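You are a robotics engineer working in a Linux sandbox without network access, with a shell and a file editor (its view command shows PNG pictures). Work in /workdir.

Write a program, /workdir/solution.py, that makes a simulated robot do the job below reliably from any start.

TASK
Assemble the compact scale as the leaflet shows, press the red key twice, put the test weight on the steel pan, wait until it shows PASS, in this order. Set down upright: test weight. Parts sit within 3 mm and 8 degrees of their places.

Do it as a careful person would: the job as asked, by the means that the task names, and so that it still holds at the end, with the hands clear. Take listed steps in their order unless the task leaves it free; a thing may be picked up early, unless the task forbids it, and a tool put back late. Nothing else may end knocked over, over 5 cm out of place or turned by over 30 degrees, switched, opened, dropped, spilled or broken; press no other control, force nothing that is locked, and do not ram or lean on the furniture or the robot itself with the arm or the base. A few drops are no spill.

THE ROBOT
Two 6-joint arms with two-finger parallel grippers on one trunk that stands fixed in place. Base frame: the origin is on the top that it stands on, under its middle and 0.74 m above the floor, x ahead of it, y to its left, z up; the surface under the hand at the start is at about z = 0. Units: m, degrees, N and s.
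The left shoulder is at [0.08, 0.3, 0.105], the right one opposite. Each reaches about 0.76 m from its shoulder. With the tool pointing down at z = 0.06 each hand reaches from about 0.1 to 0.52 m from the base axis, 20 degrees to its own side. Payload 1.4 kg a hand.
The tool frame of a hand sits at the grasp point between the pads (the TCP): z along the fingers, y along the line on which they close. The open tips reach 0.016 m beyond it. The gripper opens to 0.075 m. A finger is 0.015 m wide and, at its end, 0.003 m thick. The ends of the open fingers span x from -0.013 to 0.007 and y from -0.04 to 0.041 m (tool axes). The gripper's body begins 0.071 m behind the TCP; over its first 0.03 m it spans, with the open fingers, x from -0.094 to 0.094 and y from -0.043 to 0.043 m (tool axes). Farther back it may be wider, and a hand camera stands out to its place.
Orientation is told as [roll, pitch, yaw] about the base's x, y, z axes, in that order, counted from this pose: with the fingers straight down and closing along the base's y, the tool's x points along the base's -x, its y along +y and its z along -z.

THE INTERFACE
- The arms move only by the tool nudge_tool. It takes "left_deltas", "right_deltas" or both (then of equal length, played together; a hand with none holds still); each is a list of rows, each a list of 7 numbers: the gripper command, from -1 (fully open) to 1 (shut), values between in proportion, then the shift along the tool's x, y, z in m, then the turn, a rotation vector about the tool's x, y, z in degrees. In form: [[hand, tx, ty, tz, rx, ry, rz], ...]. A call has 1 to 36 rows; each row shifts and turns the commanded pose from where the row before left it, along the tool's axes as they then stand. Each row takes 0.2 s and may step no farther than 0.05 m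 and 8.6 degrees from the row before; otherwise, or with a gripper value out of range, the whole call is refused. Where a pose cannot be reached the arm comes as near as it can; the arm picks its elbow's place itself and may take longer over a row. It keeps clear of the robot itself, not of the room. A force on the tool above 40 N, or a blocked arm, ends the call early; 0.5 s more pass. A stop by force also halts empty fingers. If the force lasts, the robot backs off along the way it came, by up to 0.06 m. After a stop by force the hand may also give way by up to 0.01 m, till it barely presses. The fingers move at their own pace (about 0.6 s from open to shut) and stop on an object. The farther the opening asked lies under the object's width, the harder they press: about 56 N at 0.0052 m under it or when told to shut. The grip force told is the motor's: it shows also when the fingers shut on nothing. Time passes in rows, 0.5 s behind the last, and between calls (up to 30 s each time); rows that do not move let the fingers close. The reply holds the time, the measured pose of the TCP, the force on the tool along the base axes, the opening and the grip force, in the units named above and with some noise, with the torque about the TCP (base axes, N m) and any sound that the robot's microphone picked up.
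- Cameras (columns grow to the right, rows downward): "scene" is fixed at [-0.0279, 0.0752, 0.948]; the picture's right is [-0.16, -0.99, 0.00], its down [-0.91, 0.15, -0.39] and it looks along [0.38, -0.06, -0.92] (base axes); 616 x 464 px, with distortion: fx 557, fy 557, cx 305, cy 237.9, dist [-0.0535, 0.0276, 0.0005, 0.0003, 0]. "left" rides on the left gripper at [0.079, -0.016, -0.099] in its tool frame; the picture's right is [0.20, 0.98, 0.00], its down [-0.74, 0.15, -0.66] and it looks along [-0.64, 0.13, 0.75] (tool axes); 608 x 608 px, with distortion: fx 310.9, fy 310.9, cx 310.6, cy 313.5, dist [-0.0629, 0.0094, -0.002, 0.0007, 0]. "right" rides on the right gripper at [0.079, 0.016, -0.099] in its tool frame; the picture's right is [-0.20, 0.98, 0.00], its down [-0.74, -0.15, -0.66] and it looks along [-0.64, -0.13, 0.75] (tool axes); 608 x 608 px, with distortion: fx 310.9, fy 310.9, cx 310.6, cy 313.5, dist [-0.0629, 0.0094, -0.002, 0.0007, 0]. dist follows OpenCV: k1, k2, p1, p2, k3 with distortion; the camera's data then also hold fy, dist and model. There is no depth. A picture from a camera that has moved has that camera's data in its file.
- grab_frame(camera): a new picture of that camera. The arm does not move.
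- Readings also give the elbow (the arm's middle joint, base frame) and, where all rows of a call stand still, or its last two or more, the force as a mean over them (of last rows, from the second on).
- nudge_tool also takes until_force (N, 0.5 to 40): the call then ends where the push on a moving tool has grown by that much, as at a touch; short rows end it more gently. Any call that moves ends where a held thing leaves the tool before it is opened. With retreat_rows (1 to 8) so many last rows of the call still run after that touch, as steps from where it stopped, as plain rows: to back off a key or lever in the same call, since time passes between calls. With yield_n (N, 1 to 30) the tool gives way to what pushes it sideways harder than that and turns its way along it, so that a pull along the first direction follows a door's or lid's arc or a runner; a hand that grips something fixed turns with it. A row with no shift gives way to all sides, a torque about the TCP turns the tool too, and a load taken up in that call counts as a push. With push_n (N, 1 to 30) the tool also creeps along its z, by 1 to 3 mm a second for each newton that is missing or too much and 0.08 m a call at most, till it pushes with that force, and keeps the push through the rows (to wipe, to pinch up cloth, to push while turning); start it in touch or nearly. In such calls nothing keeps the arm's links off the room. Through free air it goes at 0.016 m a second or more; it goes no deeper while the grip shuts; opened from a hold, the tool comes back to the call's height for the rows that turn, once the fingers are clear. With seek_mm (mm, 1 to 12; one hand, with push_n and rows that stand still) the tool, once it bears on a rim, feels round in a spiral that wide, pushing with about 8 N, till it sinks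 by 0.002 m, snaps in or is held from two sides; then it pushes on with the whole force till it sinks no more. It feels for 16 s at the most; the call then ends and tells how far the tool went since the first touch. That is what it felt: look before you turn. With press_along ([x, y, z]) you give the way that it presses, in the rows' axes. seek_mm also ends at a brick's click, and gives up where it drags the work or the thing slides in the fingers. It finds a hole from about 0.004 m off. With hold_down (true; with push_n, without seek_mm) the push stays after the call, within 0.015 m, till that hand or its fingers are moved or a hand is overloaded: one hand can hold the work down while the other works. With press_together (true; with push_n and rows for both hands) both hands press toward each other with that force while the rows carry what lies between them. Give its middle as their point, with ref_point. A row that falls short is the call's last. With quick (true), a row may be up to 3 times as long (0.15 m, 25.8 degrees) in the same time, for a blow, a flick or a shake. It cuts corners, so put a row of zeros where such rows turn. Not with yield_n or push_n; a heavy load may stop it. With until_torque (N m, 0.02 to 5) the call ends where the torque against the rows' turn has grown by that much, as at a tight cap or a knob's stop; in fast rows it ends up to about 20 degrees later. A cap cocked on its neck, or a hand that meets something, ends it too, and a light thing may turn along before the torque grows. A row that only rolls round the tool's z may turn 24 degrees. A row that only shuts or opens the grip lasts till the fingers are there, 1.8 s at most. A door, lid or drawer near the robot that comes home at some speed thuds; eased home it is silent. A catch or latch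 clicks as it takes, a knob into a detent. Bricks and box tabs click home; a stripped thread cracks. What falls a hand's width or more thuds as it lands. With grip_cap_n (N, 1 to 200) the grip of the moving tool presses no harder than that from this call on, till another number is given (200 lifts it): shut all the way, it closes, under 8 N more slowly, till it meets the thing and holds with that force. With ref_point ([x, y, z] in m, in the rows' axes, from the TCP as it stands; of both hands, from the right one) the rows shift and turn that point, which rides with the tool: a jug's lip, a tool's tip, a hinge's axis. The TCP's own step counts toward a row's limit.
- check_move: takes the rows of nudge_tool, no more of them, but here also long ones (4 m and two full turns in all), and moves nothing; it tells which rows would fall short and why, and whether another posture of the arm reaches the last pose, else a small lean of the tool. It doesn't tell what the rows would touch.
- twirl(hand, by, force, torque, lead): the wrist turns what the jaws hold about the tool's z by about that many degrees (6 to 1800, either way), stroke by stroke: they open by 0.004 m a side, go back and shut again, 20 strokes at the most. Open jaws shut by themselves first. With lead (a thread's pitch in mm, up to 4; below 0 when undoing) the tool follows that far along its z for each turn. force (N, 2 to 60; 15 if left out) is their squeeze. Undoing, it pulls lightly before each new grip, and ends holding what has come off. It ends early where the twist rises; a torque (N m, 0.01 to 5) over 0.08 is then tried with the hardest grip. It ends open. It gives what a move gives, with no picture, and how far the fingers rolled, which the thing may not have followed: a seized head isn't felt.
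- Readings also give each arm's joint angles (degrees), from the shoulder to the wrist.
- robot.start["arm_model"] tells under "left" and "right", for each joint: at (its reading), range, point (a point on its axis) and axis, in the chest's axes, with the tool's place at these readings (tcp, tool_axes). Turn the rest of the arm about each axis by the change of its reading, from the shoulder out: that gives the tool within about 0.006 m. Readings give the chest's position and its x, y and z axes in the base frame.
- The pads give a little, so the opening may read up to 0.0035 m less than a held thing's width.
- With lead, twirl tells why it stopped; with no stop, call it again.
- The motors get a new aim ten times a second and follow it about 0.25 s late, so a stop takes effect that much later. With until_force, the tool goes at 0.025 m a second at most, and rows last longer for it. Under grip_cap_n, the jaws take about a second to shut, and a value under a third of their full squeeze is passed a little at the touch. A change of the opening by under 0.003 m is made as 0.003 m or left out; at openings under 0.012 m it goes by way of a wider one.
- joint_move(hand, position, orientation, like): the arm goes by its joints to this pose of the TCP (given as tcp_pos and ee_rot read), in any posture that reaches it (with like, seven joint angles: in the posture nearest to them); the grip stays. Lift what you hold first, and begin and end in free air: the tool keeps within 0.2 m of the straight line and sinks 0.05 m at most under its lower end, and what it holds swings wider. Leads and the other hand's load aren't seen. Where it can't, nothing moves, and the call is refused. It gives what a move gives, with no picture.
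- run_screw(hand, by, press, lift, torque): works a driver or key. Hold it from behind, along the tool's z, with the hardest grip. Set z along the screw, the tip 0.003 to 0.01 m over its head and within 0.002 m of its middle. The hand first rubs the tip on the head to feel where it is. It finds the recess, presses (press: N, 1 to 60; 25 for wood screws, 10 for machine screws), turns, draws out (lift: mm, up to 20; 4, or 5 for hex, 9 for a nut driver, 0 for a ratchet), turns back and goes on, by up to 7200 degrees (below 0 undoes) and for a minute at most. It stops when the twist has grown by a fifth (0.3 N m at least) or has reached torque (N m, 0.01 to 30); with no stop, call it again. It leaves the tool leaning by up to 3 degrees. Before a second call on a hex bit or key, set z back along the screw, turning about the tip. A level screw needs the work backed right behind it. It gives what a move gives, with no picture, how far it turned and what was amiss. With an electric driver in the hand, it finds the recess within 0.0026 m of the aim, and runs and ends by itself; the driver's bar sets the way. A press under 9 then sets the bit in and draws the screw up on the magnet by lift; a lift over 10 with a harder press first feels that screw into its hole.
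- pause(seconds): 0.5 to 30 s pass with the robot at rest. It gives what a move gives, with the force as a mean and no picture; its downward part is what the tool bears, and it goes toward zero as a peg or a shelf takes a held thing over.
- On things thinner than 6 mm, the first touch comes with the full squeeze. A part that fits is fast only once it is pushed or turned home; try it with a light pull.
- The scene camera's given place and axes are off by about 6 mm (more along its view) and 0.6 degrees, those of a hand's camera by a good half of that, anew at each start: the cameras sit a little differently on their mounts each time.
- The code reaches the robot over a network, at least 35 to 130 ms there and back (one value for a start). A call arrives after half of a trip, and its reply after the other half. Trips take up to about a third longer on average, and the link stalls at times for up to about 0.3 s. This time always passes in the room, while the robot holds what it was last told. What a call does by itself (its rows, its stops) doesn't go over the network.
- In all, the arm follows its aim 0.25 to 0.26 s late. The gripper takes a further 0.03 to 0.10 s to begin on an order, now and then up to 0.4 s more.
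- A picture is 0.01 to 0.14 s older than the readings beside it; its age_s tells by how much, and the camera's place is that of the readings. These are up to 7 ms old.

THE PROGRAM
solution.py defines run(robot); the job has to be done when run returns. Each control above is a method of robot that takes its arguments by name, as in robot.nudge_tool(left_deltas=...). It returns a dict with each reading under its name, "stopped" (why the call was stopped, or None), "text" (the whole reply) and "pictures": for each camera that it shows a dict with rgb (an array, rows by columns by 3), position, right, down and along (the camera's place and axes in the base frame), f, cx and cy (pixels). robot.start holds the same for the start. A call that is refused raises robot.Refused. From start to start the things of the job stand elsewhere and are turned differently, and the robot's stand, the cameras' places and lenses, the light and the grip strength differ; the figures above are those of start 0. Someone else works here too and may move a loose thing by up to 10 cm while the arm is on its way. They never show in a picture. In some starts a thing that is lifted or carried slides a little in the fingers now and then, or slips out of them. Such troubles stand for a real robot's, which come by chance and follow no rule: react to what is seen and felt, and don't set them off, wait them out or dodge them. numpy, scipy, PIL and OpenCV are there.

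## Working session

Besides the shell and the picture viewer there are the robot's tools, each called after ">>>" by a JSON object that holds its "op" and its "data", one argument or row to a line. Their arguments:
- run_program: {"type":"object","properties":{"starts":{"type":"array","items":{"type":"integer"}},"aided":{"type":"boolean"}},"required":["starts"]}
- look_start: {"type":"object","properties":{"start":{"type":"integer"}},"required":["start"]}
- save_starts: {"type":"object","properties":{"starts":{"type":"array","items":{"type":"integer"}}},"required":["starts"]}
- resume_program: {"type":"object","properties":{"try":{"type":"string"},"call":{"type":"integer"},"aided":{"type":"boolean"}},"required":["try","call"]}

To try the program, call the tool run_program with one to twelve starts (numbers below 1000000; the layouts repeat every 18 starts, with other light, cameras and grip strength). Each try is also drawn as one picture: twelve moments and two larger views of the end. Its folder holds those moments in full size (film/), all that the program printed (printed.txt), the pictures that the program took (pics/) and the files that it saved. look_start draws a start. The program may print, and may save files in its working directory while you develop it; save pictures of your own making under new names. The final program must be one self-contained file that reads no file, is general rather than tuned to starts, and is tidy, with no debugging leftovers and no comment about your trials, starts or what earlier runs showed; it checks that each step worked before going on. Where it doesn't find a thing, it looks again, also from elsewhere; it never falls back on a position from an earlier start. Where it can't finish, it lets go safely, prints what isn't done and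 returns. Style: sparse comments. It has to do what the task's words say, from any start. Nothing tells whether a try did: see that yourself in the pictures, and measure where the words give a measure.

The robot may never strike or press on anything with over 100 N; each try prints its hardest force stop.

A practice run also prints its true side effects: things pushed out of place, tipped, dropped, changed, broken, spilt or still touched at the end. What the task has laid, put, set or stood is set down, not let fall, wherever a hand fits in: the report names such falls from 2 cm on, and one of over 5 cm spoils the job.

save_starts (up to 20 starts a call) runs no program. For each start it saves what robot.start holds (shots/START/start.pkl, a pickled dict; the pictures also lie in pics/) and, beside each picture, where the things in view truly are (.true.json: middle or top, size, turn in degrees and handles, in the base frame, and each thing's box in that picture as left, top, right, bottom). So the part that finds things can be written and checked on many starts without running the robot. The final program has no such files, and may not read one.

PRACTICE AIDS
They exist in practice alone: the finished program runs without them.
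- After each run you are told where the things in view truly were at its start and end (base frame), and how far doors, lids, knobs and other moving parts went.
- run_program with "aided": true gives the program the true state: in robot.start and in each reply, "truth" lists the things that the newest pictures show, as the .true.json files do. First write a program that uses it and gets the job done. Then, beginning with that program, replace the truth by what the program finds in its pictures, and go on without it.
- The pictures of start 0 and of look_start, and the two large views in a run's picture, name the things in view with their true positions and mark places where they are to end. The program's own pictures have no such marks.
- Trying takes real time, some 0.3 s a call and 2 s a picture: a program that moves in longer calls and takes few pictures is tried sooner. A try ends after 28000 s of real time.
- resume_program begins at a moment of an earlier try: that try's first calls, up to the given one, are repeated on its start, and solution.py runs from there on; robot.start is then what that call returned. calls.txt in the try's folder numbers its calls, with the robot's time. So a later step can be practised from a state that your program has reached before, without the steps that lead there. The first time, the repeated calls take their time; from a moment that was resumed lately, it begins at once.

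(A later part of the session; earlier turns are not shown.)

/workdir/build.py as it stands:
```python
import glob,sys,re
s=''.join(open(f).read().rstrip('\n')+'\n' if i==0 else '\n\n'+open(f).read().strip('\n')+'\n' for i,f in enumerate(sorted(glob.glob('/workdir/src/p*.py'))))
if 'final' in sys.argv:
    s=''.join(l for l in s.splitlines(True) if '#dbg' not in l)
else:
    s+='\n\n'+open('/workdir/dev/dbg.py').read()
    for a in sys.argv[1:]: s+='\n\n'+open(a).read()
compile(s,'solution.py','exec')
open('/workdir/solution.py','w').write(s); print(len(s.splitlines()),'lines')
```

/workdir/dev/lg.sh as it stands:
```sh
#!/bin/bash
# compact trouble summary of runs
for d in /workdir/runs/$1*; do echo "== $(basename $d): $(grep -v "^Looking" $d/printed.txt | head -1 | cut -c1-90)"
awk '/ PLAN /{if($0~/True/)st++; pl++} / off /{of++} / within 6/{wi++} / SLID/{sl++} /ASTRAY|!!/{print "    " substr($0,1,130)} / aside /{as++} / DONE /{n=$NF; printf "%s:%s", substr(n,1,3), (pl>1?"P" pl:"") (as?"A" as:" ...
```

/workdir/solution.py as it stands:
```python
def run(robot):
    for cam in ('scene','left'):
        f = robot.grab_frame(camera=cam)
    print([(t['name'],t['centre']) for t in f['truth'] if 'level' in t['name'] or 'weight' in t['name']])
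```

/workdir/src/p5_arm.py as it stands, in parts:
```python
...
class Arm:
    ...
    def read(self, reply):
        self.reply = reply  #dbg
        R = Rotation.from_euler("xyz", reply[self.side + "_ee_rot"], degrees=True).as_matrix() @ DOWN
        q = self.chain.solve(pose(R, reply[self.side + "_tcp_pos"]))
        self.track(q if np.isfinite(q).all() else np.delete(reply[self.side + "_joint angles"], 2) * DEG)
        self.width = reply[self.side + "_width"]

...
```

```bash
cd /workdir && python3 build.py && python3 -c "import ast;ast.parse(open('solution.py').read())"
```

```text
1914 lines
```

>>> {"op": "run_program", "data": {
  "starts": [72,73,74,75,76,77,78,79,80,81,82,83],
  "aided": true
}}

```text
start 72: the program ran to its end; ended at 734 s after 488 calls; force stops 0; side effects: none; picture: runs/047_start72/film.png
truly, at the start (base frame, m): dust seal middle [0.294, 0.112, 0.014], turned -132.0 degrees; steel pan middle [0.475, -0.143, 0.014], turned 24.0 degrees; pan guard middle [0.366, -0.26, 0.018], turned 0.0 degrees; penlight battery middle [0.276, 0.171, 0.016], turned 159.0 degrees; penlight battery middle [0.367, 0.162, 0.016], turned -155.0 degrees; battery cover middle [0.48, 0.168, 0.018], turned 166.0 degrees; bubble level middle [0.241, 0.227, 0.017], turned 112.0 degrees; pan support middle [0.303, -0.123, 0.019], turned -90.0 degrees; red key middle [0.305, -0.032, 0.031], slid to -0.0 (shut 0.0, open 0.002); test weight middle [0.184, -0.187, 0.019], turned -88.0 degrees; steel pan top [0.475, -0.143, 0.019], turned 24.0 degrees; compact scale middle [0.368, 0.002, 0.03], turned -90.0 degrees; grey key middle [0.282, -0.032, 0.031], slid to -0.0 (shut 0.0, open 0.002); scale job board middle [0.368, 0.002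, 0.012], turned -90.0 degrees; leaflet middle [0.628, 0.002, 0.133], turned -90.0 degrees
truly, at the end (base frame, m): dust seal middle [0.364, 0.002, 0.034], turned 75.0 degrees; steel pan middle [0.364, 0.002, 0.05], turned -90.0 degrees; pan guard middle [0.364, 0.002, 0.038], turned 90.0 degrees; battery cover middle [0.436, 0.002, 0.038], turned 90.0 degrees; bubble level middle [0.346, -0.04, 0.031], turned 53.0 degrees; pan support middle [0.364, 0.002, 0.046], turned -90.0 degrees; red key middle [0.305, -0.032, 0.031], slid to -0.0 (shut 0.0, open 0.002); test weight middle [0.365, 0.003, 0.088], turned 107.0 degrees; steel pan top [0.364, 0.002, 0.055], turned -90.0 degrees; compact scale middle [0.368, 0.002, 0.03], turned -90.0 degrees; grey key middle [0.282, -0.032, 0.031], slid to -0.0 (shut 0.0, open 0.002); scale job board middle [0.368, 0.002, 0.012], turned -90.0 degrees; leaflet middle [0.628, 0.002, 0.133], turned -90.0 degrees
truly, parts that move: red key slides from 0 (shut) to 2 (open) mm: -0 at the start, -0 to 1.5 on the way, -0 at the end; grey key slides from 0 (shut) to 2 (open) mm: -0 at the start, -0 to -0 on the way, -0 at the end
The scale is assembled and shows PASS.
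calls 488 views 125 t 733.7 real 1260

start 73: the program ran to its end; ended at 763 s after 544 calls; force stops 0; side effects: none; picture: runs/047_start73/film.png
truly, at the start (base frame, m): dust seal middle [0.186, 0.159, 0.014], turned 114.0 degrees; steel pan middle [0.363, -0.123, 0.014], turned -90.0 degrees; pan guard middle [0.334, -0.227, 0.018], turned 63.0 degrees; penlight battery middle [0.323, 0.24, 0.016], turned 5.0 degrees; penlight battery middle [0.192, 0.256, 0.016], turned -9.0 degrees; battery cover middle [0.388, 0.117, 0.018], turned -115.0 degrees; bubble level middle [0.256, 0.273, 0.008], turned -180.0 degrees; pan support middle [0.265, -0.101, 0.016], turned 82.0 degrees; red key middle [0.255, -0.032, 0.031], slid to -0.0 (shut 0.0, open 0.002); test weight middle [0.222, -0.233, 0.042], turned -14.0 degrees; steel pan top [0.363, -0.123, 0.019], turned -90.0 degrees; compact scale middle [0.318, 0.002, 0.03], turned -90.0 degrees; scale job board middle [0.318, 0.002, 0.012], turned -90.0 degrees; grey key middle [0.232, -0.032, 0.031], slid to -0.0 (shut 0.0, open 0.002); leaflet middle [0.579, 0.009, 0.133], turned -90.0 degrees; duster middle [0.568, 0.702, 0.021], its own corners [[0.507, 0.675, 0.001], [0.473, 0.751, 0.004], [0.582, 0.651, 0.042], [0.623, 0.618, 0.001]], 21% lying open
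truly, at the end (base frame, m): steel pan middle [0.314, 0.002, 0.05], turned -90.0 degrees; pan guard middle [0.314, 0.002, 0.038], turned 90.0 degrees; battery cover middle [0.386, 0.002, 0.038], turned 90.0 degrees; bubble level middle [0.296, -0.04, 0.031], turned 167.0 degrees; red key middle [0.255, -0.032, 0.031], slid to -0.0 (shut 0.0, open 0.002); test weight middle [0.315, 0.002, 0.088], turned -118.0 degrees; steel pan top [0.314, 0.002, 0.055], turned -90.0 degrees; compact scale middle [0.318, 0.002, 0.03], turned -90.0 degrees; grey key middle [0.232, -0.032, 0.031], slid to -0.0 (shut 0.0, open 0.002); scale job board middle [0.318, 0.002, 0.012], turned -90.0 degrees; leaflet middle [0.579, 0.009, 0.133], turned -90.0 degrees; duster middle [0.568, 0.702, 0.021], its own corners [[0.507, 0.675, 0.001], [0.473, 0.751, 0.004], [0.582, 0.651, 0.042], [0.623, 0.618, 0.001]], 21% lying open
truly, parts that move: red key slides from 0 (shut) to 2 (open) mm: -0 at the start, -0 to 1.5 on the way, -0 at the end; grey key slides from 0 (shut) to 2 (open) mm: -0 at the start, -0 to -0 on the way, -0 at the end
Looking again: the battery is not where it was.
The scale is assembled and shows PASS.
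calls 544 views 137 t 762.7 real 1310

start 74: the program ran to its end; ended at 590 s after 407 calls; force stops 0; side effects: none; picture: runs/047_start74/film.png
truly, at the start (base frame, m): dust seal middle [0.358, 0.211, 0.014], turned 103.0 degrees; steel pan middle [0.413, -0.173, 0.014], turned -90.0 degrees; pan guard middle [0.464, -0.296, 0.018], turned -134.0 degrees; penlight battery middle [0.177, -0.016, 0.007], turned 143.0 degrees; penlight battery middle [0.268, 0.26, 0.007], turned 34.0 degrees; battery cover middle [0.392, 0.133, 0.018], turned -165.0 degrees; bubble level middle [0.224, 0.145, 0.008], turned -81.0 degrees; pan support middle [0.247, -0.277, 0.016], turned 144.0 degrees; red key middle [0.305, -0.082, 0.031], slid to -0.0 (shut 0.0, open 0.002); test weight middle [0.335, -0.286, 0.042], turned -171.0 degrees; steel pan top [0.413, -0.173, 0.019], turned -90.0 degrees; compact scale middle [0.368, -0.048, 0.03], turned -90.0 degrees; grey key middle [0.282, -0.082, 0.031], slid to -0.0 (shut 0.0, open 0.002); scale job board middle [0.368, -0.048, 0.012], turned -90.0 degrees; leaflet middle [0.628, -0.048, 0.133], turned -90.0 degrees; duster middle [0.618, 0.652, 0.021], its own corners [[0.557, 0.625, 0.001], [0.523, 0.701, 0.004], [0.632, 0.601, 0.042], [0.673, 0.568, 0.001]], 21% lying open
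truly, at the end (base frame, m): dust seal middle [0.364, -0.048, 0.034], turned 171.0 degrees; steel pan middle [0.364, -0.048, 0.05], turned -90.0 degrees; pan guard middle [0.364, -0.048, 0.038], turned -90.0 degrees; battery cover middle [0.436, -0.049, 0.038], turned 90.0 degrees; bubble level middle [0.346, -0.09, 0.031], turned -139.0 degrees; pan support middle [0.364, -0.048, 0.046], turned 90.0 degrees; red key middle [0.305, -0.082, 0.031], slid to -0.0 (shut 0.0, open 0.002); test weight middle [0.363, -0.048, 0.088], turned -139.0 degrees; steel pan top [0.364, -0.048, 0.055], turned -90.0 degrees; compact scale middle [0.368, -0.048, 0.03], turned -90.0 degrees; grey key middle [0.282, -0.082, 0.031], slid to -0.0 (shut 0.0, open 0.002); scale job board middle [0.368, -0.048, 0.012], turned -90.0 degrees; leaflet middle [0.628, -0.048, 0.133], turned -90.0 degrees; duster middle [0.618, 0.652, 0.021], its own corners [[0.557, 0.625, 0.001], [0.523, 0.701, 0.004], [0.632, 0.601, 0.042], [0.673, 0.568, 0.001]], 21% lying open
truly, parts that move: red key slides from 0 (shut) to 2 (open) mm: -0 at the start, -0 to 1.5 on the way, -0 at the end; grey key slides from 0 (shut) to 2 (open) mm: -0 at the start, -0 to -0 on the way, -0 at the end
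The scale is assembled and shows PASS.
calls 407 views 104 t 589.5 real 1002

start 75: the program ran to its end; ended at 642 s after 438 calls; force stops 0; side effects: none; picture: runs/047_start75/film.png
truly, at the start (base frame, m): dust seal middle [0.218, 0.199, 0.014], turned -97.0 degrees; steel pan middle [0.363, -0.073, 0.014], turned -90.0 degrees; pan guard middle [0.4, -0.21, 0.018], turned -65.0 degrees; penlight battery middle [0.119, 0.13, 0.007], turned -85.0 degrees; penlight battery middle [0.3, 0.308, 0.016], turned -135.0 degrees; battery cover middle [0.433, 0.185, 0.018], turned 15.0 degrees; bubble level middle [0.227, 0.278, 0.017], turned 95.0 degrees; pan support middle [0.193, -0.05, 0.016], turned 95.0 degrees; red key middle [0.255, 0.018, 0.031], slid to -0.0 (shut 0.0, open 0.002); test weight middle [0.189, -0.143, 0.042], turned -116.0 degrees; steel pan top [0.363, -0.073, 0.019], turned -90.0 degrees; compact scale middle [0.318, 0.052, 0.03], turned -90.0 degrees; scale job board middle [0.318, 0.052, 0.012], turned -90.0 degrees; leaflet middle [0.584, 0.043, 0.133], turned -89.0 degrees; grey key middle [0.232, 0.018, 0.031], slid to -0.0 (shut 0.0, open 0.002)
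truly, at the end (base frame, m): steel pan middle [0.314, 0.053, 0.05], turned -90.0 degrees; pan guard middle [0.314, 0.052, 0.038], turned -90.0 degrees; battery cover middle [0.386, 0.053, 0.038], turned -90.0 degrees; bubble level middle [0.296, 0.01, 0.031], turned 80.0 degrees; red key middle [0.255, 0.018, 0.031], slid to -0.0 (shut 0.0, open 0.002); test weight middle [0.314, 0.052, 0.088], turned -115.0 degrees; steel pan top [0.314, 0.053, 0.055], turned -90.0 degrees; compact scale middle [0.318, 0.052, 0.03], turned -90.0 degrees; scale job board middle [0.318, 0.052, 0.012], turned -90.0 degrees; leaflet middle [0.584, 0.043, 0.133], turned -89.0 degrees; grey key middle [0.232, 0.018, 0.031], slid to -0.0 (shut 0.0, open 0.002)
truly, parts that move: red key slides from 0 (shut) to 2 (open) mm: -0 at the start, -0 to 1.5 on the way, -0 at the end; grey key slides from 0 (shut) to 2 (open) mm: -0 at the start, -0 to -0 on the way, -0 at the end
The scale is assembled and shows PASS.
calls 438 views 111 t 642.3 real 1080

start 76: the program ran to its end; ended at 776 s after 529 calls; force stops 0; side effects: none; picture: runs/047_start76/film.png
truly, at the start (base frame, m): dust seal middle [0.227, 0.156, 0.011], turned 101.0 degrees; steel pan middle [0.407, -0.107, 0.014], turned -77.0 degrees; pan guard middle [0.446, -0.267, 0.017], turned -32.0 degrees; penlight battery middle [0.244, 0.071, 0.016], turned -92.0 degrees; penlight battery middle [0.321, 0.239, 0.016], turned 128.0 degrees; battery cover middle [0.484, 0.187, 0.018], turned 70.0 degrees; bubble level middle [0.24, 0.212, 0.017], turned -161.0 degrees; pan support middle [0.312, -0.138, 0.016], turned 93.0 degrees; red key middle [0.305, -0.032, 0.031], slid to -0.0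 (shut 0.0, open 0.002); test weight middle [0.286, -0.313, 0.019], turned 178.0 degrees; steel pan top [0.407, -0.107, 0.019], turned -77.0 degrees; compact scale middle [0.368, 0.002, 0.03], turned -90.0 degrees; grey key middle [0.282, -0.032, 0.031], slid to -0.0 (shut 0.0, open 0.002); scale job board middle [0.368, 0.002, 0.012], turned -90.0 degrees; leaflet middle [0.634, 0.046, 0.133], turned -90.0 degrees
truly, at the end (base frame, m): steel pan middle [0.364, 0.002, 0.05], turned -89.0 degrees; pan guard middle [0.364, 0.002, 0.038], turned -90.0 degrees; battery cover middle [0.436, 0.003, 0.038], turned -90.0 degrees; bubble level middle [0.346, -0.04, 0.031], turned -173.0 degrees; red key middle [0.305, -0.032, 0.031], slid to -0.0 (shut 0.0, open 0.002); test weight middle [0.364, 0.002, 0.088], turned 64.0 degrees; steel pan top [0.364, 0.002, 0.055], turned -89.0 degrees; compact scale middle [0.368, 0.002, 0.03], turned -90.0 degrees; grey key middle [0.282, -0.032, 0.031], slid to -0.0 (shut 0.0, open 0.002); scale job board middle [0.368, 0.002, 0.012], turned -90.0 degrees; leaflet middle [0.634, 0.046, 0.133], turned -90.0 degrees
truly, parts that move: red key slides from 0 (shut) to 2 (open) mm: -0 at the start, -0 to 1.5 on the way, -0 at the end; grey key slides from 0 (shut) to 2 (open) mm: -0 at the start, -0 to -0 on the way, -0 at the end
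Looking again: the battery is not where it was.
The scale is assembled and shows PASS.
calls 529 views 134 t 775.5 real 1305

start 77: the program ran to its end; ended at 634 s after 433 calls; force stops 0; side effects: none; picture: runs/047_start77/film.png
truly, at the start (base frame, m): dust seal middle [0.174, 0.154, 0.01], turned -118.0 degrees; steel pan middle [0.42, -0.124, 0.014], turned 51.0 degrees; pan guard middle [0.424, -0.235, 0.018], turned 162.0 degrees; penlight battery middle [0.246, 0.311, 0.007], turned -48.0 degrees; penlight battery middle [0.251, 0.208, 0.016], turned 55.0 degrees; battery cover middle [0.351, 0.277, 0.015], turned -29.0 degrees; bubble level middle [0.164, -0.082, 0.008], turned -88.0 degrees; pan support middle [0.31, -0.196, 0.016], turned 5.0 degrees; red key middle [0.255, -0.032, 0.031], slid to -0.0 (shut 0.0, open 0.002); test weight middle [0.223, -0.145, 0.042], turned -74.0 degrees; steel pan top [0.42, -0.124, 0.019], turned 51.0 degrees; compact scale middle [0.318, 0.002, 0.03], turned -90.0 degrees; leaflet middle [0.581, 0.071, 0.133], turned -91.0 degrees; scale job board middle [0.318, 0.002, 0.012], turned -90.0 degrees; grey key middle [0.232, -0.032, 0.031], slid to -0.0 (shut 0.0, open 0.002)
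truly, at the end (base frame, m): steel pan middle [0.314, 0.002, 0.05], turned -90.0 degrees; pan guard middle [0.314, 0.002, 0.038], turned -90.0 degrees; battery cover middle [0.386, 0.002, 0.038], turned -90.0 degrees; bubble level middle [0.296, -0.04, 0.031], turned 27.0 degrees; red key middle [0.255, -0.032, 0.031], slid to -0.0 (shut 0.0, open 0.002); test weight middle [0.315, 0.002, 0.088], turned 148.0 degrees; steel pan top [0.314, 0.002, 0.055], turned -90.0 degrees; compact scale middle [0.318, 0.002, 0.03], turned -90.0 degrees; leaflet middle [0.581, 0.071, 0.133], turned -91.0 degrees; scale job board middle [0.318, 0.002, 0.012], turned -90.0 degrees; grey key middle [0.232, -0.032, 0.031], slid to -0.0 (shut 0.0, open 0.002)
truly, parts that move: red key slides from 0 (shut) to 2 (open) mm: -0 at the start, -0 to 1.5 on the way, -0 at the end; grey key slides from 0 (shut) to 2 (open) mm: -0 at the start, -0 to -0 on the way, -0 at the end
The scale is assembled and shows PASS.
calls 433 views 109 t 634.4 real 1117

start 78: the program ran to its end; ended at 807 s after 539 calls; force stops 0; side effects: none; picture: runs/047_start78/film.png
truly, at the start (base frame, m): dust seal middle [0.287, -0.088, 0.014], turned 73.0 degrees; steel pan middle [0.402, -0.116, 0.014], turned -18.0 degrees; pan guard middle [0.389, -0.236, 0.018], turned -16.0 degrees; penlight battery middle [0.172, 0.057, 0.013], turned -6.0 degrees; penlight battery middle [0.25, 0.184, 0.016], turned -166.0 degrees; battery cover middle [0.436, 0.15, 0.018], turned -105.0 degrees; bubble level middle [0.169, 0.097, 0.008], turned -88.0 degrees; pan support middle [0.17, -0.24, 0.009], turned 46.0 degrees; red key middle [0.255, -0.032, 0.031], slid to -0.0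 (shut 0.0, open 0.002); test weight middle [0.281, -0.175, 0.042], turned 73.0 degrees; steel pan top [0.402, -0.116, 0.019], turned -18.0 degrees; compact scale middle [0.318, 0.002, 0.03], turned -90.0 degrees; grey key middle [0.232, -0.032, 0.031], slid to -0.0 (shut 0.0, open 0.002); scale job board middle [0.318, 0.002, 0.012], turned -90.0 degrees; leaflet middle [0.578, 0.002, 0.133], turned -90.0 degrees
truly, at the end (base frame, m): steel pan middle [0.313, 0.003, 0.05], turned -90.0 degrees; pan guard middle [0.314, 0.003, 0.038], turned -90.0 degrees; battery cover middle [0.386, 0.002, 0.038], turned -90.0 degrees; bubble level middle [0.296, -0.04, 0.031], turned 52.0 degrees; red key middle [0.255, -0.032, 0.031], slid to -0.0 (shut 0.0, open 0.002); test weight middle [0.315, 0.003, 0.088], turned 90.0 degrees; steel pan top [0.313, 0.003, 0.055], turned -90.0 degrees; compact scale middle [0.318, 0.002, 0.03], turned -90.0 degrees; grey key middle [0.232, -0.032, 0.031], slid to -0.0 (shut 0.0, open 0.002); scale job board middle [0.318, 0.002, 0.012], turned -90.0 degrees; leaflet middle [0.578, 0.002, 0.133], turned -90.0 degrees
truly, parts that move: red key slides from 0 (shut) to 2 (open) mm: -0 at the start, -0 to 1.5 on the way, -0 at the end; grey key slides from 0 (shut) to 2 (open) mm: -0 at the start, -0 to -0 on the way, -0 at the end
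The scale is assembled and shows PASS.
calls 539 views 128 t 806.5 real 1406

start 79: the program ran to its end; ended at 634 s after 452 calls; force stops 0; side effects: none; picture: runs/047_start79/film.png
truly, at the start (base frame, m): dust seal middle [0.293, 0.218, 0.011], turned -74.0 degrees; steel pan middle [0.413, -0.173, 0.014], turned -90.0 degrees; pan guard middle [0.462, -0.261, 0.018], turned -143.0 degrees; penlight battery middle [0.32, 0.14, 0.016], turned 127.0 degrees; penlight battery middle [0.287, 0.283, 0.007], turned -39.0 degrees; battery cover middle [0.448, 0.203, 0.018], turned 172.0 degrees; bubble level middle [0.243, 0.087, 0.017], turned -23.0 degrees; pan support middle [0.376, -0.275, 0.016], turned 3.0 degrees; red key middle [0.305, -0.082, 0.031], slid to -0.0 (shut 0.0, open 0.002); test weight middle [0.237, -0.287, 0.042], turned 14.0 degrees; steel pan top [0.413, -0.173, 0.019], turned -90.0 degrees; compact scale middle [0.368, -0.048, 0.03], turned -90.0 degrees; grey key middle [0.282, -0.082, 0.031], slid to -0.0 (shut 0.0, open 0.002); scale job board middle [0.368, -0.048, 0.012], turned -90.0 degrees; leaflet middle [0.628, -0.048, 0.133], turned -90.0 degrees; duster middle [0.618, 0.652, 0.021], its own corners [[0.557, 0.625, 0.001], [0.523, 0.701, 0.004], [0.632, 0.601, 0.042], [0.673, 0.568, 0.001]], 21% lying open
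truly, at the end (base frame, m): dust seal middle [0.364, -0.048, 0.034], turned 102.0 degrees; steel pan middle [0.364, -0.048, 0.05], turned -90.0 degrees; pan guard middle [0.364, -0.049, 0.038], turned -90.0 degrees; battery cover middle [0.436, -0.049, 0.038], turned 90.0 degrees; bubble level middle [0.346, -0.09, 0.031], turned -98.0 degrees; pan support middle [0.364, -0.048, 0.046], turned -90.0 degrees; red key middle [0.305, -0.082, 0.031], slid to -0.0 (shut 0.0, open 0.002); test weight middle [0.364, -0.048, 0.088], turned 56.0 degrees; steel pan top [0.364, -0.048, 0.055], turned -90.0 degrees; compact scale middle [0.368, -0.048, 0.03], turned -90.0 degrees; grey key middle [0.282, -0.082, 0.031], slid to -0.0 (shut 0.0, open 0.002); scale job board middle [0.368, -0.048, 0.012], turned -90.0 degrees; leaflet middle [0.628, -0.048, 0.133], turned -90.0 degrees; duster middle [0.618, 0.652, 0.021], its own corners [[0.557, 0.625, 0.001], [0.523, 0.701, 0.004], [0.632, 0.601, 0.042], [0.673, 0.568, 0.001]], 21% lying open
truly, parts that move: red key slides from 0 (shut) to 2 (open) mm: -0 at the start, -0 to 1.5 on the way, -0 at the end; grey key slides from 0 (shut) to 2 (open) mm: -0 at the start, -0 to -0 on the way, -0 at the end
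The scale is assembled and shows PASS.
calls 452 views 113 t 633.7 real 1070

start 80: the program ran to its end; ended at 601 s after 427 calls; force stops 0; side effects: none; picture: runs/047_start80/film.png
truly, at the start (base frame, m): dust seal middle [0.18, 0.014, 0.012], turned 70.0 degrees; steel pan middle [0.363, -0.123, 0.014], turned -90.0 degrees; pan guard middle [0.37, -0.25, 0.018], turned 164.0 degrees; penlight battery middle [0.175, 0.308, 0.007], turned 34.0 degrees; penlight battery middle [0.227, 0.184, 0.016], turned -122.0 degrees; battery cover middle [0.351, 0.116, 0.018], turned 101.0 degrees; bubble level middle [0.294, 0.198, 0.017], turned 150.0 degrees; pan support middle [0.253, -0.123, 0.019], turned -90.0 degrees; red key middle [0.255, -0.032, 0.031], slid to -0.0 (shut 0.0, open 0.002); test weight middle [0.211, -0.193, 0.042], turned -23.0 degrees; steel pan top [0.363, -0.123, 0.019], turned -90.0 degrees; compact scale middle [0.318, 0.002, 0.03], turned -90.0 degrees; leaflet middle [0.578, 0.053, 0.133], turned -89.0 degrees; scale job board middle [0.318, 0.002, 0.012], turned -90.0 degrees; grey key middle [0.232, -0.032, 0.031], slid to -0.0 (shut 0.0, open 0.002); duster middle [0.568, 0.702, 0.021], its own corners [[0.507, 0.675, 0.001], [0.473, 0.751, 0.004], [0.582, 0.651, 0.042], [0.623, 0.618, 0.001]], 21% lying open
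truly, at the end (base frame, m): steel pan middle [0.314, 0.002, 0.05], turned -90.0 degrees; pan guard middle [0.314, 0.002, 0.038], turned 90.0 degrees; battery cover middle [0.386, 0.002, 0.038], turned 90.0 degrees; bubble level middle [0.296, -0.04, 0.031], turned 178.0 degrees; red key middle [0.255, -0.032, 0.031], slid to -0.0 (shut 0.0, open 0.002); test weight middle [0.314, 0.002, 0.088], turned -26.0 degrees; steel pan top [0.314, 0.002, 0.055], turned -90.0 degrees; compact scale middle [0.318, 0.002, 0.03], turned -90.0 degrees; leaflet middle [0.578, 0.053, 0.133], turned -89.0 degrees; scale job board middle [0.318, 0.002, 0.012], turned -90.0 degrees; grey key middle [0.232, -0.032, 0.031], slid to -0.0 (shut 0.0, open 0.002)
truly, parts that move: red key slides from 0 (shut) to 2 (open) mm: -0 at the start, -0 to 1.5 on the way, -0 at the end; grey key slides from 0 (shut) to 2 (open) mm: -0 at the start, -0 to -0 on the way, -0 at the end
The scale is assembled and shows PASS.
calls 427 views 109 t 600.8 real 1027

start 81: the program ran to its end; ended at 632 s after 412 calls; force stops 0; side effects: none; picture: runs/047_start81/film.png
truly, at the start (base frame, m): dust seal middle [0.246, 0.242, 0.014], turned -40.0 degrees; steel pan middle [0.413, -0.073, 0.014], turned -90.0 degrees; pan guard middle [0.456, -0.16, 0.018], turned 146.0 degrees; penlight battery middle [0.254, 0.178, 0.016], turned 57.0 degrees; penlight battery middle [0.369, 0.19, 0.016], turned -35.0 degrees; battery cover middle [0.478, 0.272, 0.018], turned -133.0 degrees; bubble level middle [0.242, 0.1, 0.017], turned 172.0 degrees; pan support middle [0.247, -0.08, 0.016], turned -124.0 degrees; red key middle [0.305, 0.018, 0.031], slid to -0.0 (shut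 0.0, open 0.002); test weight middle [0.363, -0.193, 0.042], turned -145.0 degrees; steel pan top [0.413, -0.073, 0.019], turned -90.0 degrees; compact scale middle [0.368, 0.052, 0.03], turned -90.0 degrees; scale job board middle [0.368, 0.052, 0.012], turned -90.0 degrees; grey key middle [0.282, 0.018, 0.031], slid to -0.0 (shut 0.0, open 0.002); leaflet middle [0.628, 0.052, 0.133], turned -90.0 degrees
truly, at the end (base frame, m): steel pan middle [0.364, 0.053, 0.05], turned -91.0 degrees; pan guard middle [0.364, 0.052, 0.038], turned 90.0 degrees; battery cover middle [0.437, 0.052, 0.038], turned 90.0 degrees; bubble level middle [0.346, 0.011, 0.031], turned 132.0 degrees; red key middle [0.305, 0.019, 0.031], slid to -0.0 (shut 0.0, open 0.002); test weight middle [0.365, 0.055, 0.088], turned 63.0 degrees; steel pan top [0.364, 0.053, 0.055], turned -91.0 degrees; compact scale middle [0.369, 0.053, 0.03], turned -90.0 degrees; scale job board middle [0.368, 0.052, 0.012], turned -90.0 degrees; grey key middle [0.282, 0.019, 0.031], slid to -0.0 (shut 0.0, open 0.002); leaflet middle [0.628, 0.052, 0.133], turned -90.0 degrees
truly, parts that move: red key slides from 0 (shut) to 2 (open) mm: -0 at the start, -0 to 1.5 on the way, -0 at the end; grey key slides from 0 (shut) to 2 (open) mm: -0 at the start, -0 to -0 on the way, -0 at the end
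The scale is assembled and shows PASS.
calls 412 views 103 t 631.8 real 1060

start 82: the program ran to its end; ended at 595 s after 405 calls; force stops 0; side effects: none; picture: runs/047_start82/film.png
truly, at the start (base frame, m): dust seal middle [0.227, 0.293, 0.011], turned 145.0 degrees; steel pan middle [0.454, -0.068, 0.014], turned -176.0 degrees; pan guard middle [0.445, -0.158, 0.018], turned -94.0 degrees; penlight battery middle [0.383, 0.3, 0.016], turned -84.0 degrees; penlight battery middle [0.25, 0.25, 0.016], turned 176.0 degrees; battery cover middle [0.47, 0.196, 0.018], turned -10.0 degrees; bubble level middle [0.239, 0.172, 0.017], turned -71.0 degrees; pan support middle [0.335, -0.13, 0.016], turned -83.0 degrees; red key middle [0.305, 0.018, 0.031], slid to -0.0 (shut 0.0, open 0.002); test weight middle [0.27, -0.2, 0.042], turned -25.0 degrees; steel pan top [0.454, -0.068, 0.019], turned -176.0 degrees; compact scale middle [0.368, 0.052, 0.03], turned -90.0 degrees; scale job board middle [0.368, 0.052, 0.012], turned -90.0 degrees; grey key middle [0.282, 0.018, 0.031], slid to -0.0 (shut 0.0, open 0.002); leaflet middle [0.622, 0.066, 0.133], turned -91.0 degrees
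truly, at the end (base frame, m): steel pan middle [0.364, 0.051, 0.05], turned 90.0 degrees; pan guard middle [0.364, 0.051, 0.038], turned -90.0 degrees; battery cover middle [0.436, 0.052, 0.038], turned -90.0 degrees; bubble level middle [0.346, 0.009, 0.031], turned -83.0 degrees; red key middle [0.305, 0.017, 0.031], slid to -0.0 (shut 0.0, open 0.002); test weight middle [0.365, 0.051, 0.088], turned -125.0 degrees; steel pan top [0.364, 0.051, 0.055], turned -90.0 degrees; compact scale middle [0.368, 0.051, 0.03], turned -90.0 degrees; scale job board middle [0.368, 0.052, 0.012], turned -90.0 degrees; grey key middle [0.282, 0.017, 0.031], slid to -0.0 (shut 0.0, open 0.002); leaflet middle [0.622, 0.066, 0.133], turned -91.0 degrees
truly, parts that move: red key slides from 0 (shut) to 2 (open) mm: -0 at the start, -0 to 1.5 on the way, -0 at the end; grey key slides from 0 (shut) to 2 (open) mm: -0 at the start, -0 to -0 on the way, -0 at the end
The scale is assembled and shows PASS.
calls 405 views 105 t 594.6 real 987

start 83: the program ran to its end; ended at 644 s after 426 calls; force stops 0; side effects: none; picture: runs/047_start83/film.png
truly, at the start (base frame, m): dust seal middle [0.242, 0.105, 0.014], turned 110.0 degrees; steel pan middle [0.449, -0.16, 0.014], turned -78.0 degrees; pan guard middle [0.38, -0.317, 0.016], turned 77.0 degrees; penlight battery middle [0.2, -0.091, 0.007], turned -99.0 degrees; penlight battery middle [0.31, 0.205, 0.016], turned 18.0 degrees; battery cover middle [0.478, 0.081, 0.018], turned -173.0 degrees; bubble level middle [0.38, 0.06, 0.017], turned -55.0 degrees; pan support middle [0.376, 0.159, 0.016], turned -172.0 degrees; red key middle [0.305, -0.082, 0.031], slid to -0.0 (shut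 0.0, open 0.002); test weight middle [0.263, -0.301, 0.042], turned 76.0 degrees; steel pan top [0.449, -0.16, 0.019], turned -78.0 degrees; compact scale middle [0.368, -0.048, 0.03], turned -90.0 degrees; grey key middle [0.282, -0.082, 0.031], slid to -0.0 (shut 0.0, open 0.002); scale job board middle [0.368, -0.048, 0.012], turned -90.0 degrees; leaflet middle [0.628, -0.048, 0.133], turned -90.0 degrees; duster middle [0.618, 0.652, 0.021], its own corners [[0.557, 0.625, 0.001], [0.523, 0.701, 0.004], [0.632, 0.601, 0.042], [0.673, 0.568, 0.001]], 21% lying open
truly, at the end (base frame, m): dust seal middle [0.364, -0.048, 0.034], turned -86.0 degrees; steel pan middle [0.364, -0.048, 0.05], turned -90.0 degrees; pan guard middle [0.364, -0.048, 0.038], turned 90.0 degrees; battery cover middle [0.436, -0.049, 0.038], turned 89.0 degrees; bubble level middle [0.346, -0.09, 0.031], turned -116.0 degrees; pan support middle [0.364, -0.048, 0.046], turned -91.0 degrees; red key middle [0.305, -0.082, 0.031], slid to -0.0 (shut 0.0, open 0.002); test weight middle [0.364, -0.048, 0.088], turned 119.0 degrees; steel pan top [0.364, -0.048, 0.055], turned -90.0 degrees; compact scale middle [0.368, -0.048, 0.03], turned -90.0 degrees; grey key middle [0.282, -0.082, 0.031], slid to -0.0 (shut 0.0, open 0.002); scale job board middle [0.368, -0.048, 0.012], turned -90.0 degrees; leaflet middle [0.628, -0.048, 0.133], turned -90.0 degrees; duster middle [0.618, 0.652, 0.021], its own corners [[0.557, 0.625, 0.001], [0.523, 0.701, 0.004], [0.632, 0.601, 0.042], [0.673, 0.568, 0.001]], 21% lying open
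truly, parts that move: red key slides from 0 (shut) to 2 (open) mm: -0 at the start, -0 to 1.5 on the way, -0 at the end; grey key slides from 0 (shut) to 2 (open) mm: -0 at the start, -0 to -0 on the way, -0 at the end
The scale is assembled and shows PASS.
calls 426 views 113 t 644.2 real 1057
```

```bash
cd /workdir; bash dev/lg.sh 047; grep -c snap runs/047*/log.txt; grep -c "tamp\|rise first" runs/047*/log.txt;  grep "tamp" runs/047*/log.txt | cut -c1-120 | head -20; grep -h pressing runs/047*/log.txt | cut -c1-100 | head -30
```

```text
== 047_start72: The scale is assembled and shows PASS.
bat:P2A1 bat:P2A1 cov: lev: sea: gua: sup: pan: wei:P3A1  | rest P0 A0 o0 w0 S0
== 047_start73: The scale is assembled and shows PASS.
    c72 v21 ASTRAY the battery is not where it was
bat: bat:P2A1 cov: lev:P2A1o3 sea: gua: sup:P2A1 pan: wei:  | rest P0 A0 o0 w0 S0
== 047_start74: The scale is assembled and shows PASS.
bat: bat: cov: lev: sea: gua: sup: pan: wei:  | rest P0 A0 o0 w0 S0
== 047_start75: The scale is assembled and shows PASS.
bat: bat:P2A1 cov: lev: sea: gua:o3 sup: pan: wei:  | rest P0 A0 o0 w0 S0
== 047_start76: The scale is assembled and shows PASS.
bat:     c103 v28 ASTRAY the battery is not where it was
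bat:P2A1 cov: lev: sea: gua: sup:P2A1 pan: wei:P2A1  | rest P0 A0 o0 w0 S0
== 047_start77: The scale is assembled and shows PASS.
bat: bat: cov: lev:P2A1 sea: gua: sup: pan: wei:  | rest P0 A0 o0 w0 S0
== 047_start78: The scale is assembled and shows PASS.
bat: bat:P2A1 cov: lev:P5A2 sea: gua: sup:P12A1 pan: wei:  | rest P0 A0 o0 w0 S0
== 047_start79: The scale is assembled and shows PASS.
bat:o3w2 bat:P2A1 cov: lev: sea: gua: sup: pan: wei:  | rest P0 A0 o0 w0 S0
== 047_start80: The scale is assembled and shows PASS.
bat: bat:P2A1 cov: lev: sea: gua: sup: pan: wei:  | rest P0 A0 o0 w0 S0
== 047_start81: The scale is assembled and shows PASS.
bat: bat: cov: lev: sea: gua: sup: pan: wei:  | rest P0 A0 o0 w0 S0
== 047_start82: The scale is assembled and shows PASS.
bat: bat: cov:o4S1 lev: sea: gua: sup: pan: wei:  | rest P0 A0 o0 w0 S0
== 047_start83: The scale is assembled and shows PASS.
bat: bat: cov:o4 lev: sea: gua: sup: pan: wei:  | rest P0 A0 o0 w0 S0
runs/047_start72/log.txt:5
runs/047_start73/log.txt:5
runs/047_start74/log.txt:5
runs/047_start75/log.txt:5
runs/047_start76/log.txt:5
runs/047_start77/log.txt:5
runs/047_start78/log.txt:5
runs/047_start79/log.txt:5
runs/047_start80/log.txt:5
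runs/047_start81/log.txt:5
runs/047_start82/log.txt:5
runs/047_start83/log.txt:5
runs/047_start72/log.txt:2
runs/047_start73/log.txt:0
runs/047_start74/log.txt:2
runs/047_start75/log.txt:0
runs/047_start76/log.txt:0
runs/047_start77/log.txt:0
runs/047_start78/log.txt:0
runs/047_start79/log.txt:2
runs/047_start80/log.txt:0
runs/047_start81/log.txt:0
runs/047_start82/log.txt:0
runs/047_start83/log.txt:1
c400 v101 pressing 4 [-0.2 -0.3 -6.5] [0.1 0.7 4.9] click
c410 v103 pressing 4 [0.3 -0.4 -6.9] [0.7 1.1 4.7] click
c486 v121 pressing 4 [-2.9 0.5 -7.1] [0.8 -0.5 3.1] click
c495 v123 pressing 4 [-0.6 0.7 -7.2] [-0.2 -0.3 4.4] click
c346 v88 pressing 4 [-0.5 0.7 -6.5] [-0.4 1.6 5.5] click
c358 v90 pressing 4 [-1.3 -0.5 -7.0] [-0.9 0.6 3.7] click
c383 v95 pressing 4 [0.1 1.6 -8.0] [-2.5 4.2 2.7] click
c392 v97 pressing 4 [-1.2 2.6 -7.7] [-1.2 -0.5 4.3] click
c443 v111 pressing 4 [-2.4 1.6 -8.3] [-0.5 0.3 3.7] click
c452 v113 pressing 4 [-1.3 1.9 -8.5] [0.2 -0.5 5.0] click
c377 v93 pressing 4 [-0.8 0.8 -6.7] [0.5 -0.3 5.2] click, click
c386 v95 pressing 4 [-1.4 0.8 -6.5] [1.6 -2.3 6.8] click
c484 v112 pressing 4 [-0.4 1.2 -7.7] [-0.1 1.5 4.4] click
c493 v114 pressing 4 [0.3 0.5 -7.5] [0.5 -0.8 4.6] click
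c393 v96 pressing 4 [-1.4 0.0 -7.7] [0.4 0.3 5.3] click
c403 v98 pressing 4 [-0.1 0.3 -7.9] [-0.8 0.5 5.3] click
c372 v93 pressing 4 [-1.5 1.1 -7.6] [0.0 -1.5 3.6] click
c381 v95 pressing 4 [-0.5 2.9 -7.3] [-1.2 1.4 4.6] click
c355 v87 pressing 4 [-2.4 1.3 -7.8] [0.1 0.3 3.9] click
c364 v89 pressing 4 [0.2 0.4 -8.0] [-0.6 -0.1 6.4] click
c349 v89 pressing 4 [-1.8 1.0 -6.6] [-1.0 0.1 4.2] click
c358 v91 pressing 4 [0.3 1.8 -6.6] [0.3 -0.6 5.8] click
c353 v90 pressing 4 [0.3 -0.1 -6.6] [0.9 1.0 5.4] click
c364 v92 pressing 4 [-0.9 0.5 -6.7] [0.1 1.2 5.4] click
```

```bash
cd /workdir && grep -h "pressing\|display" runs/047_start77/log.txt | cut -c1-120; grep -h "pressing" runs/0[23]*/log.txt | awk '{print $NF, $(NF-1)}' | sed 's/[-0-9.]*\]//' | sort | uniq -c; grep -l "click, click" runs/*/log.txt; grep -h "pressing" runs/0[23]*/log.txt | grep -v "click$" | head; grep -h "display" runs/047*/log.txt | cut -d' ' -f3- | sort | uniq -c
```

```text
c377 v93 pressing 4 [-0.8 0.8 -6.7] [0.5 -0.3 5.2] click, click
c381 v94 display CAL ['CAL']
c386 v95 pressing 4 [-1.4 0.8 -6.5] [1.6 -2.3 6.8] click
c390 v96 display SOOO ['SOOO']
c431 v108 display PASS ['PASS']
    133 click 
      1 click click,
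runs/025_start8/log.txt
runs/047_start77/log.txt
     12 display CAL ['CAL']
      3 display PASS ['PAS?']
     12 display PASS ['PASS']
      1 display SOOO ['?']
      3 display SOOO ['SOO?']
     12 display SOOO ['SOOO']
```

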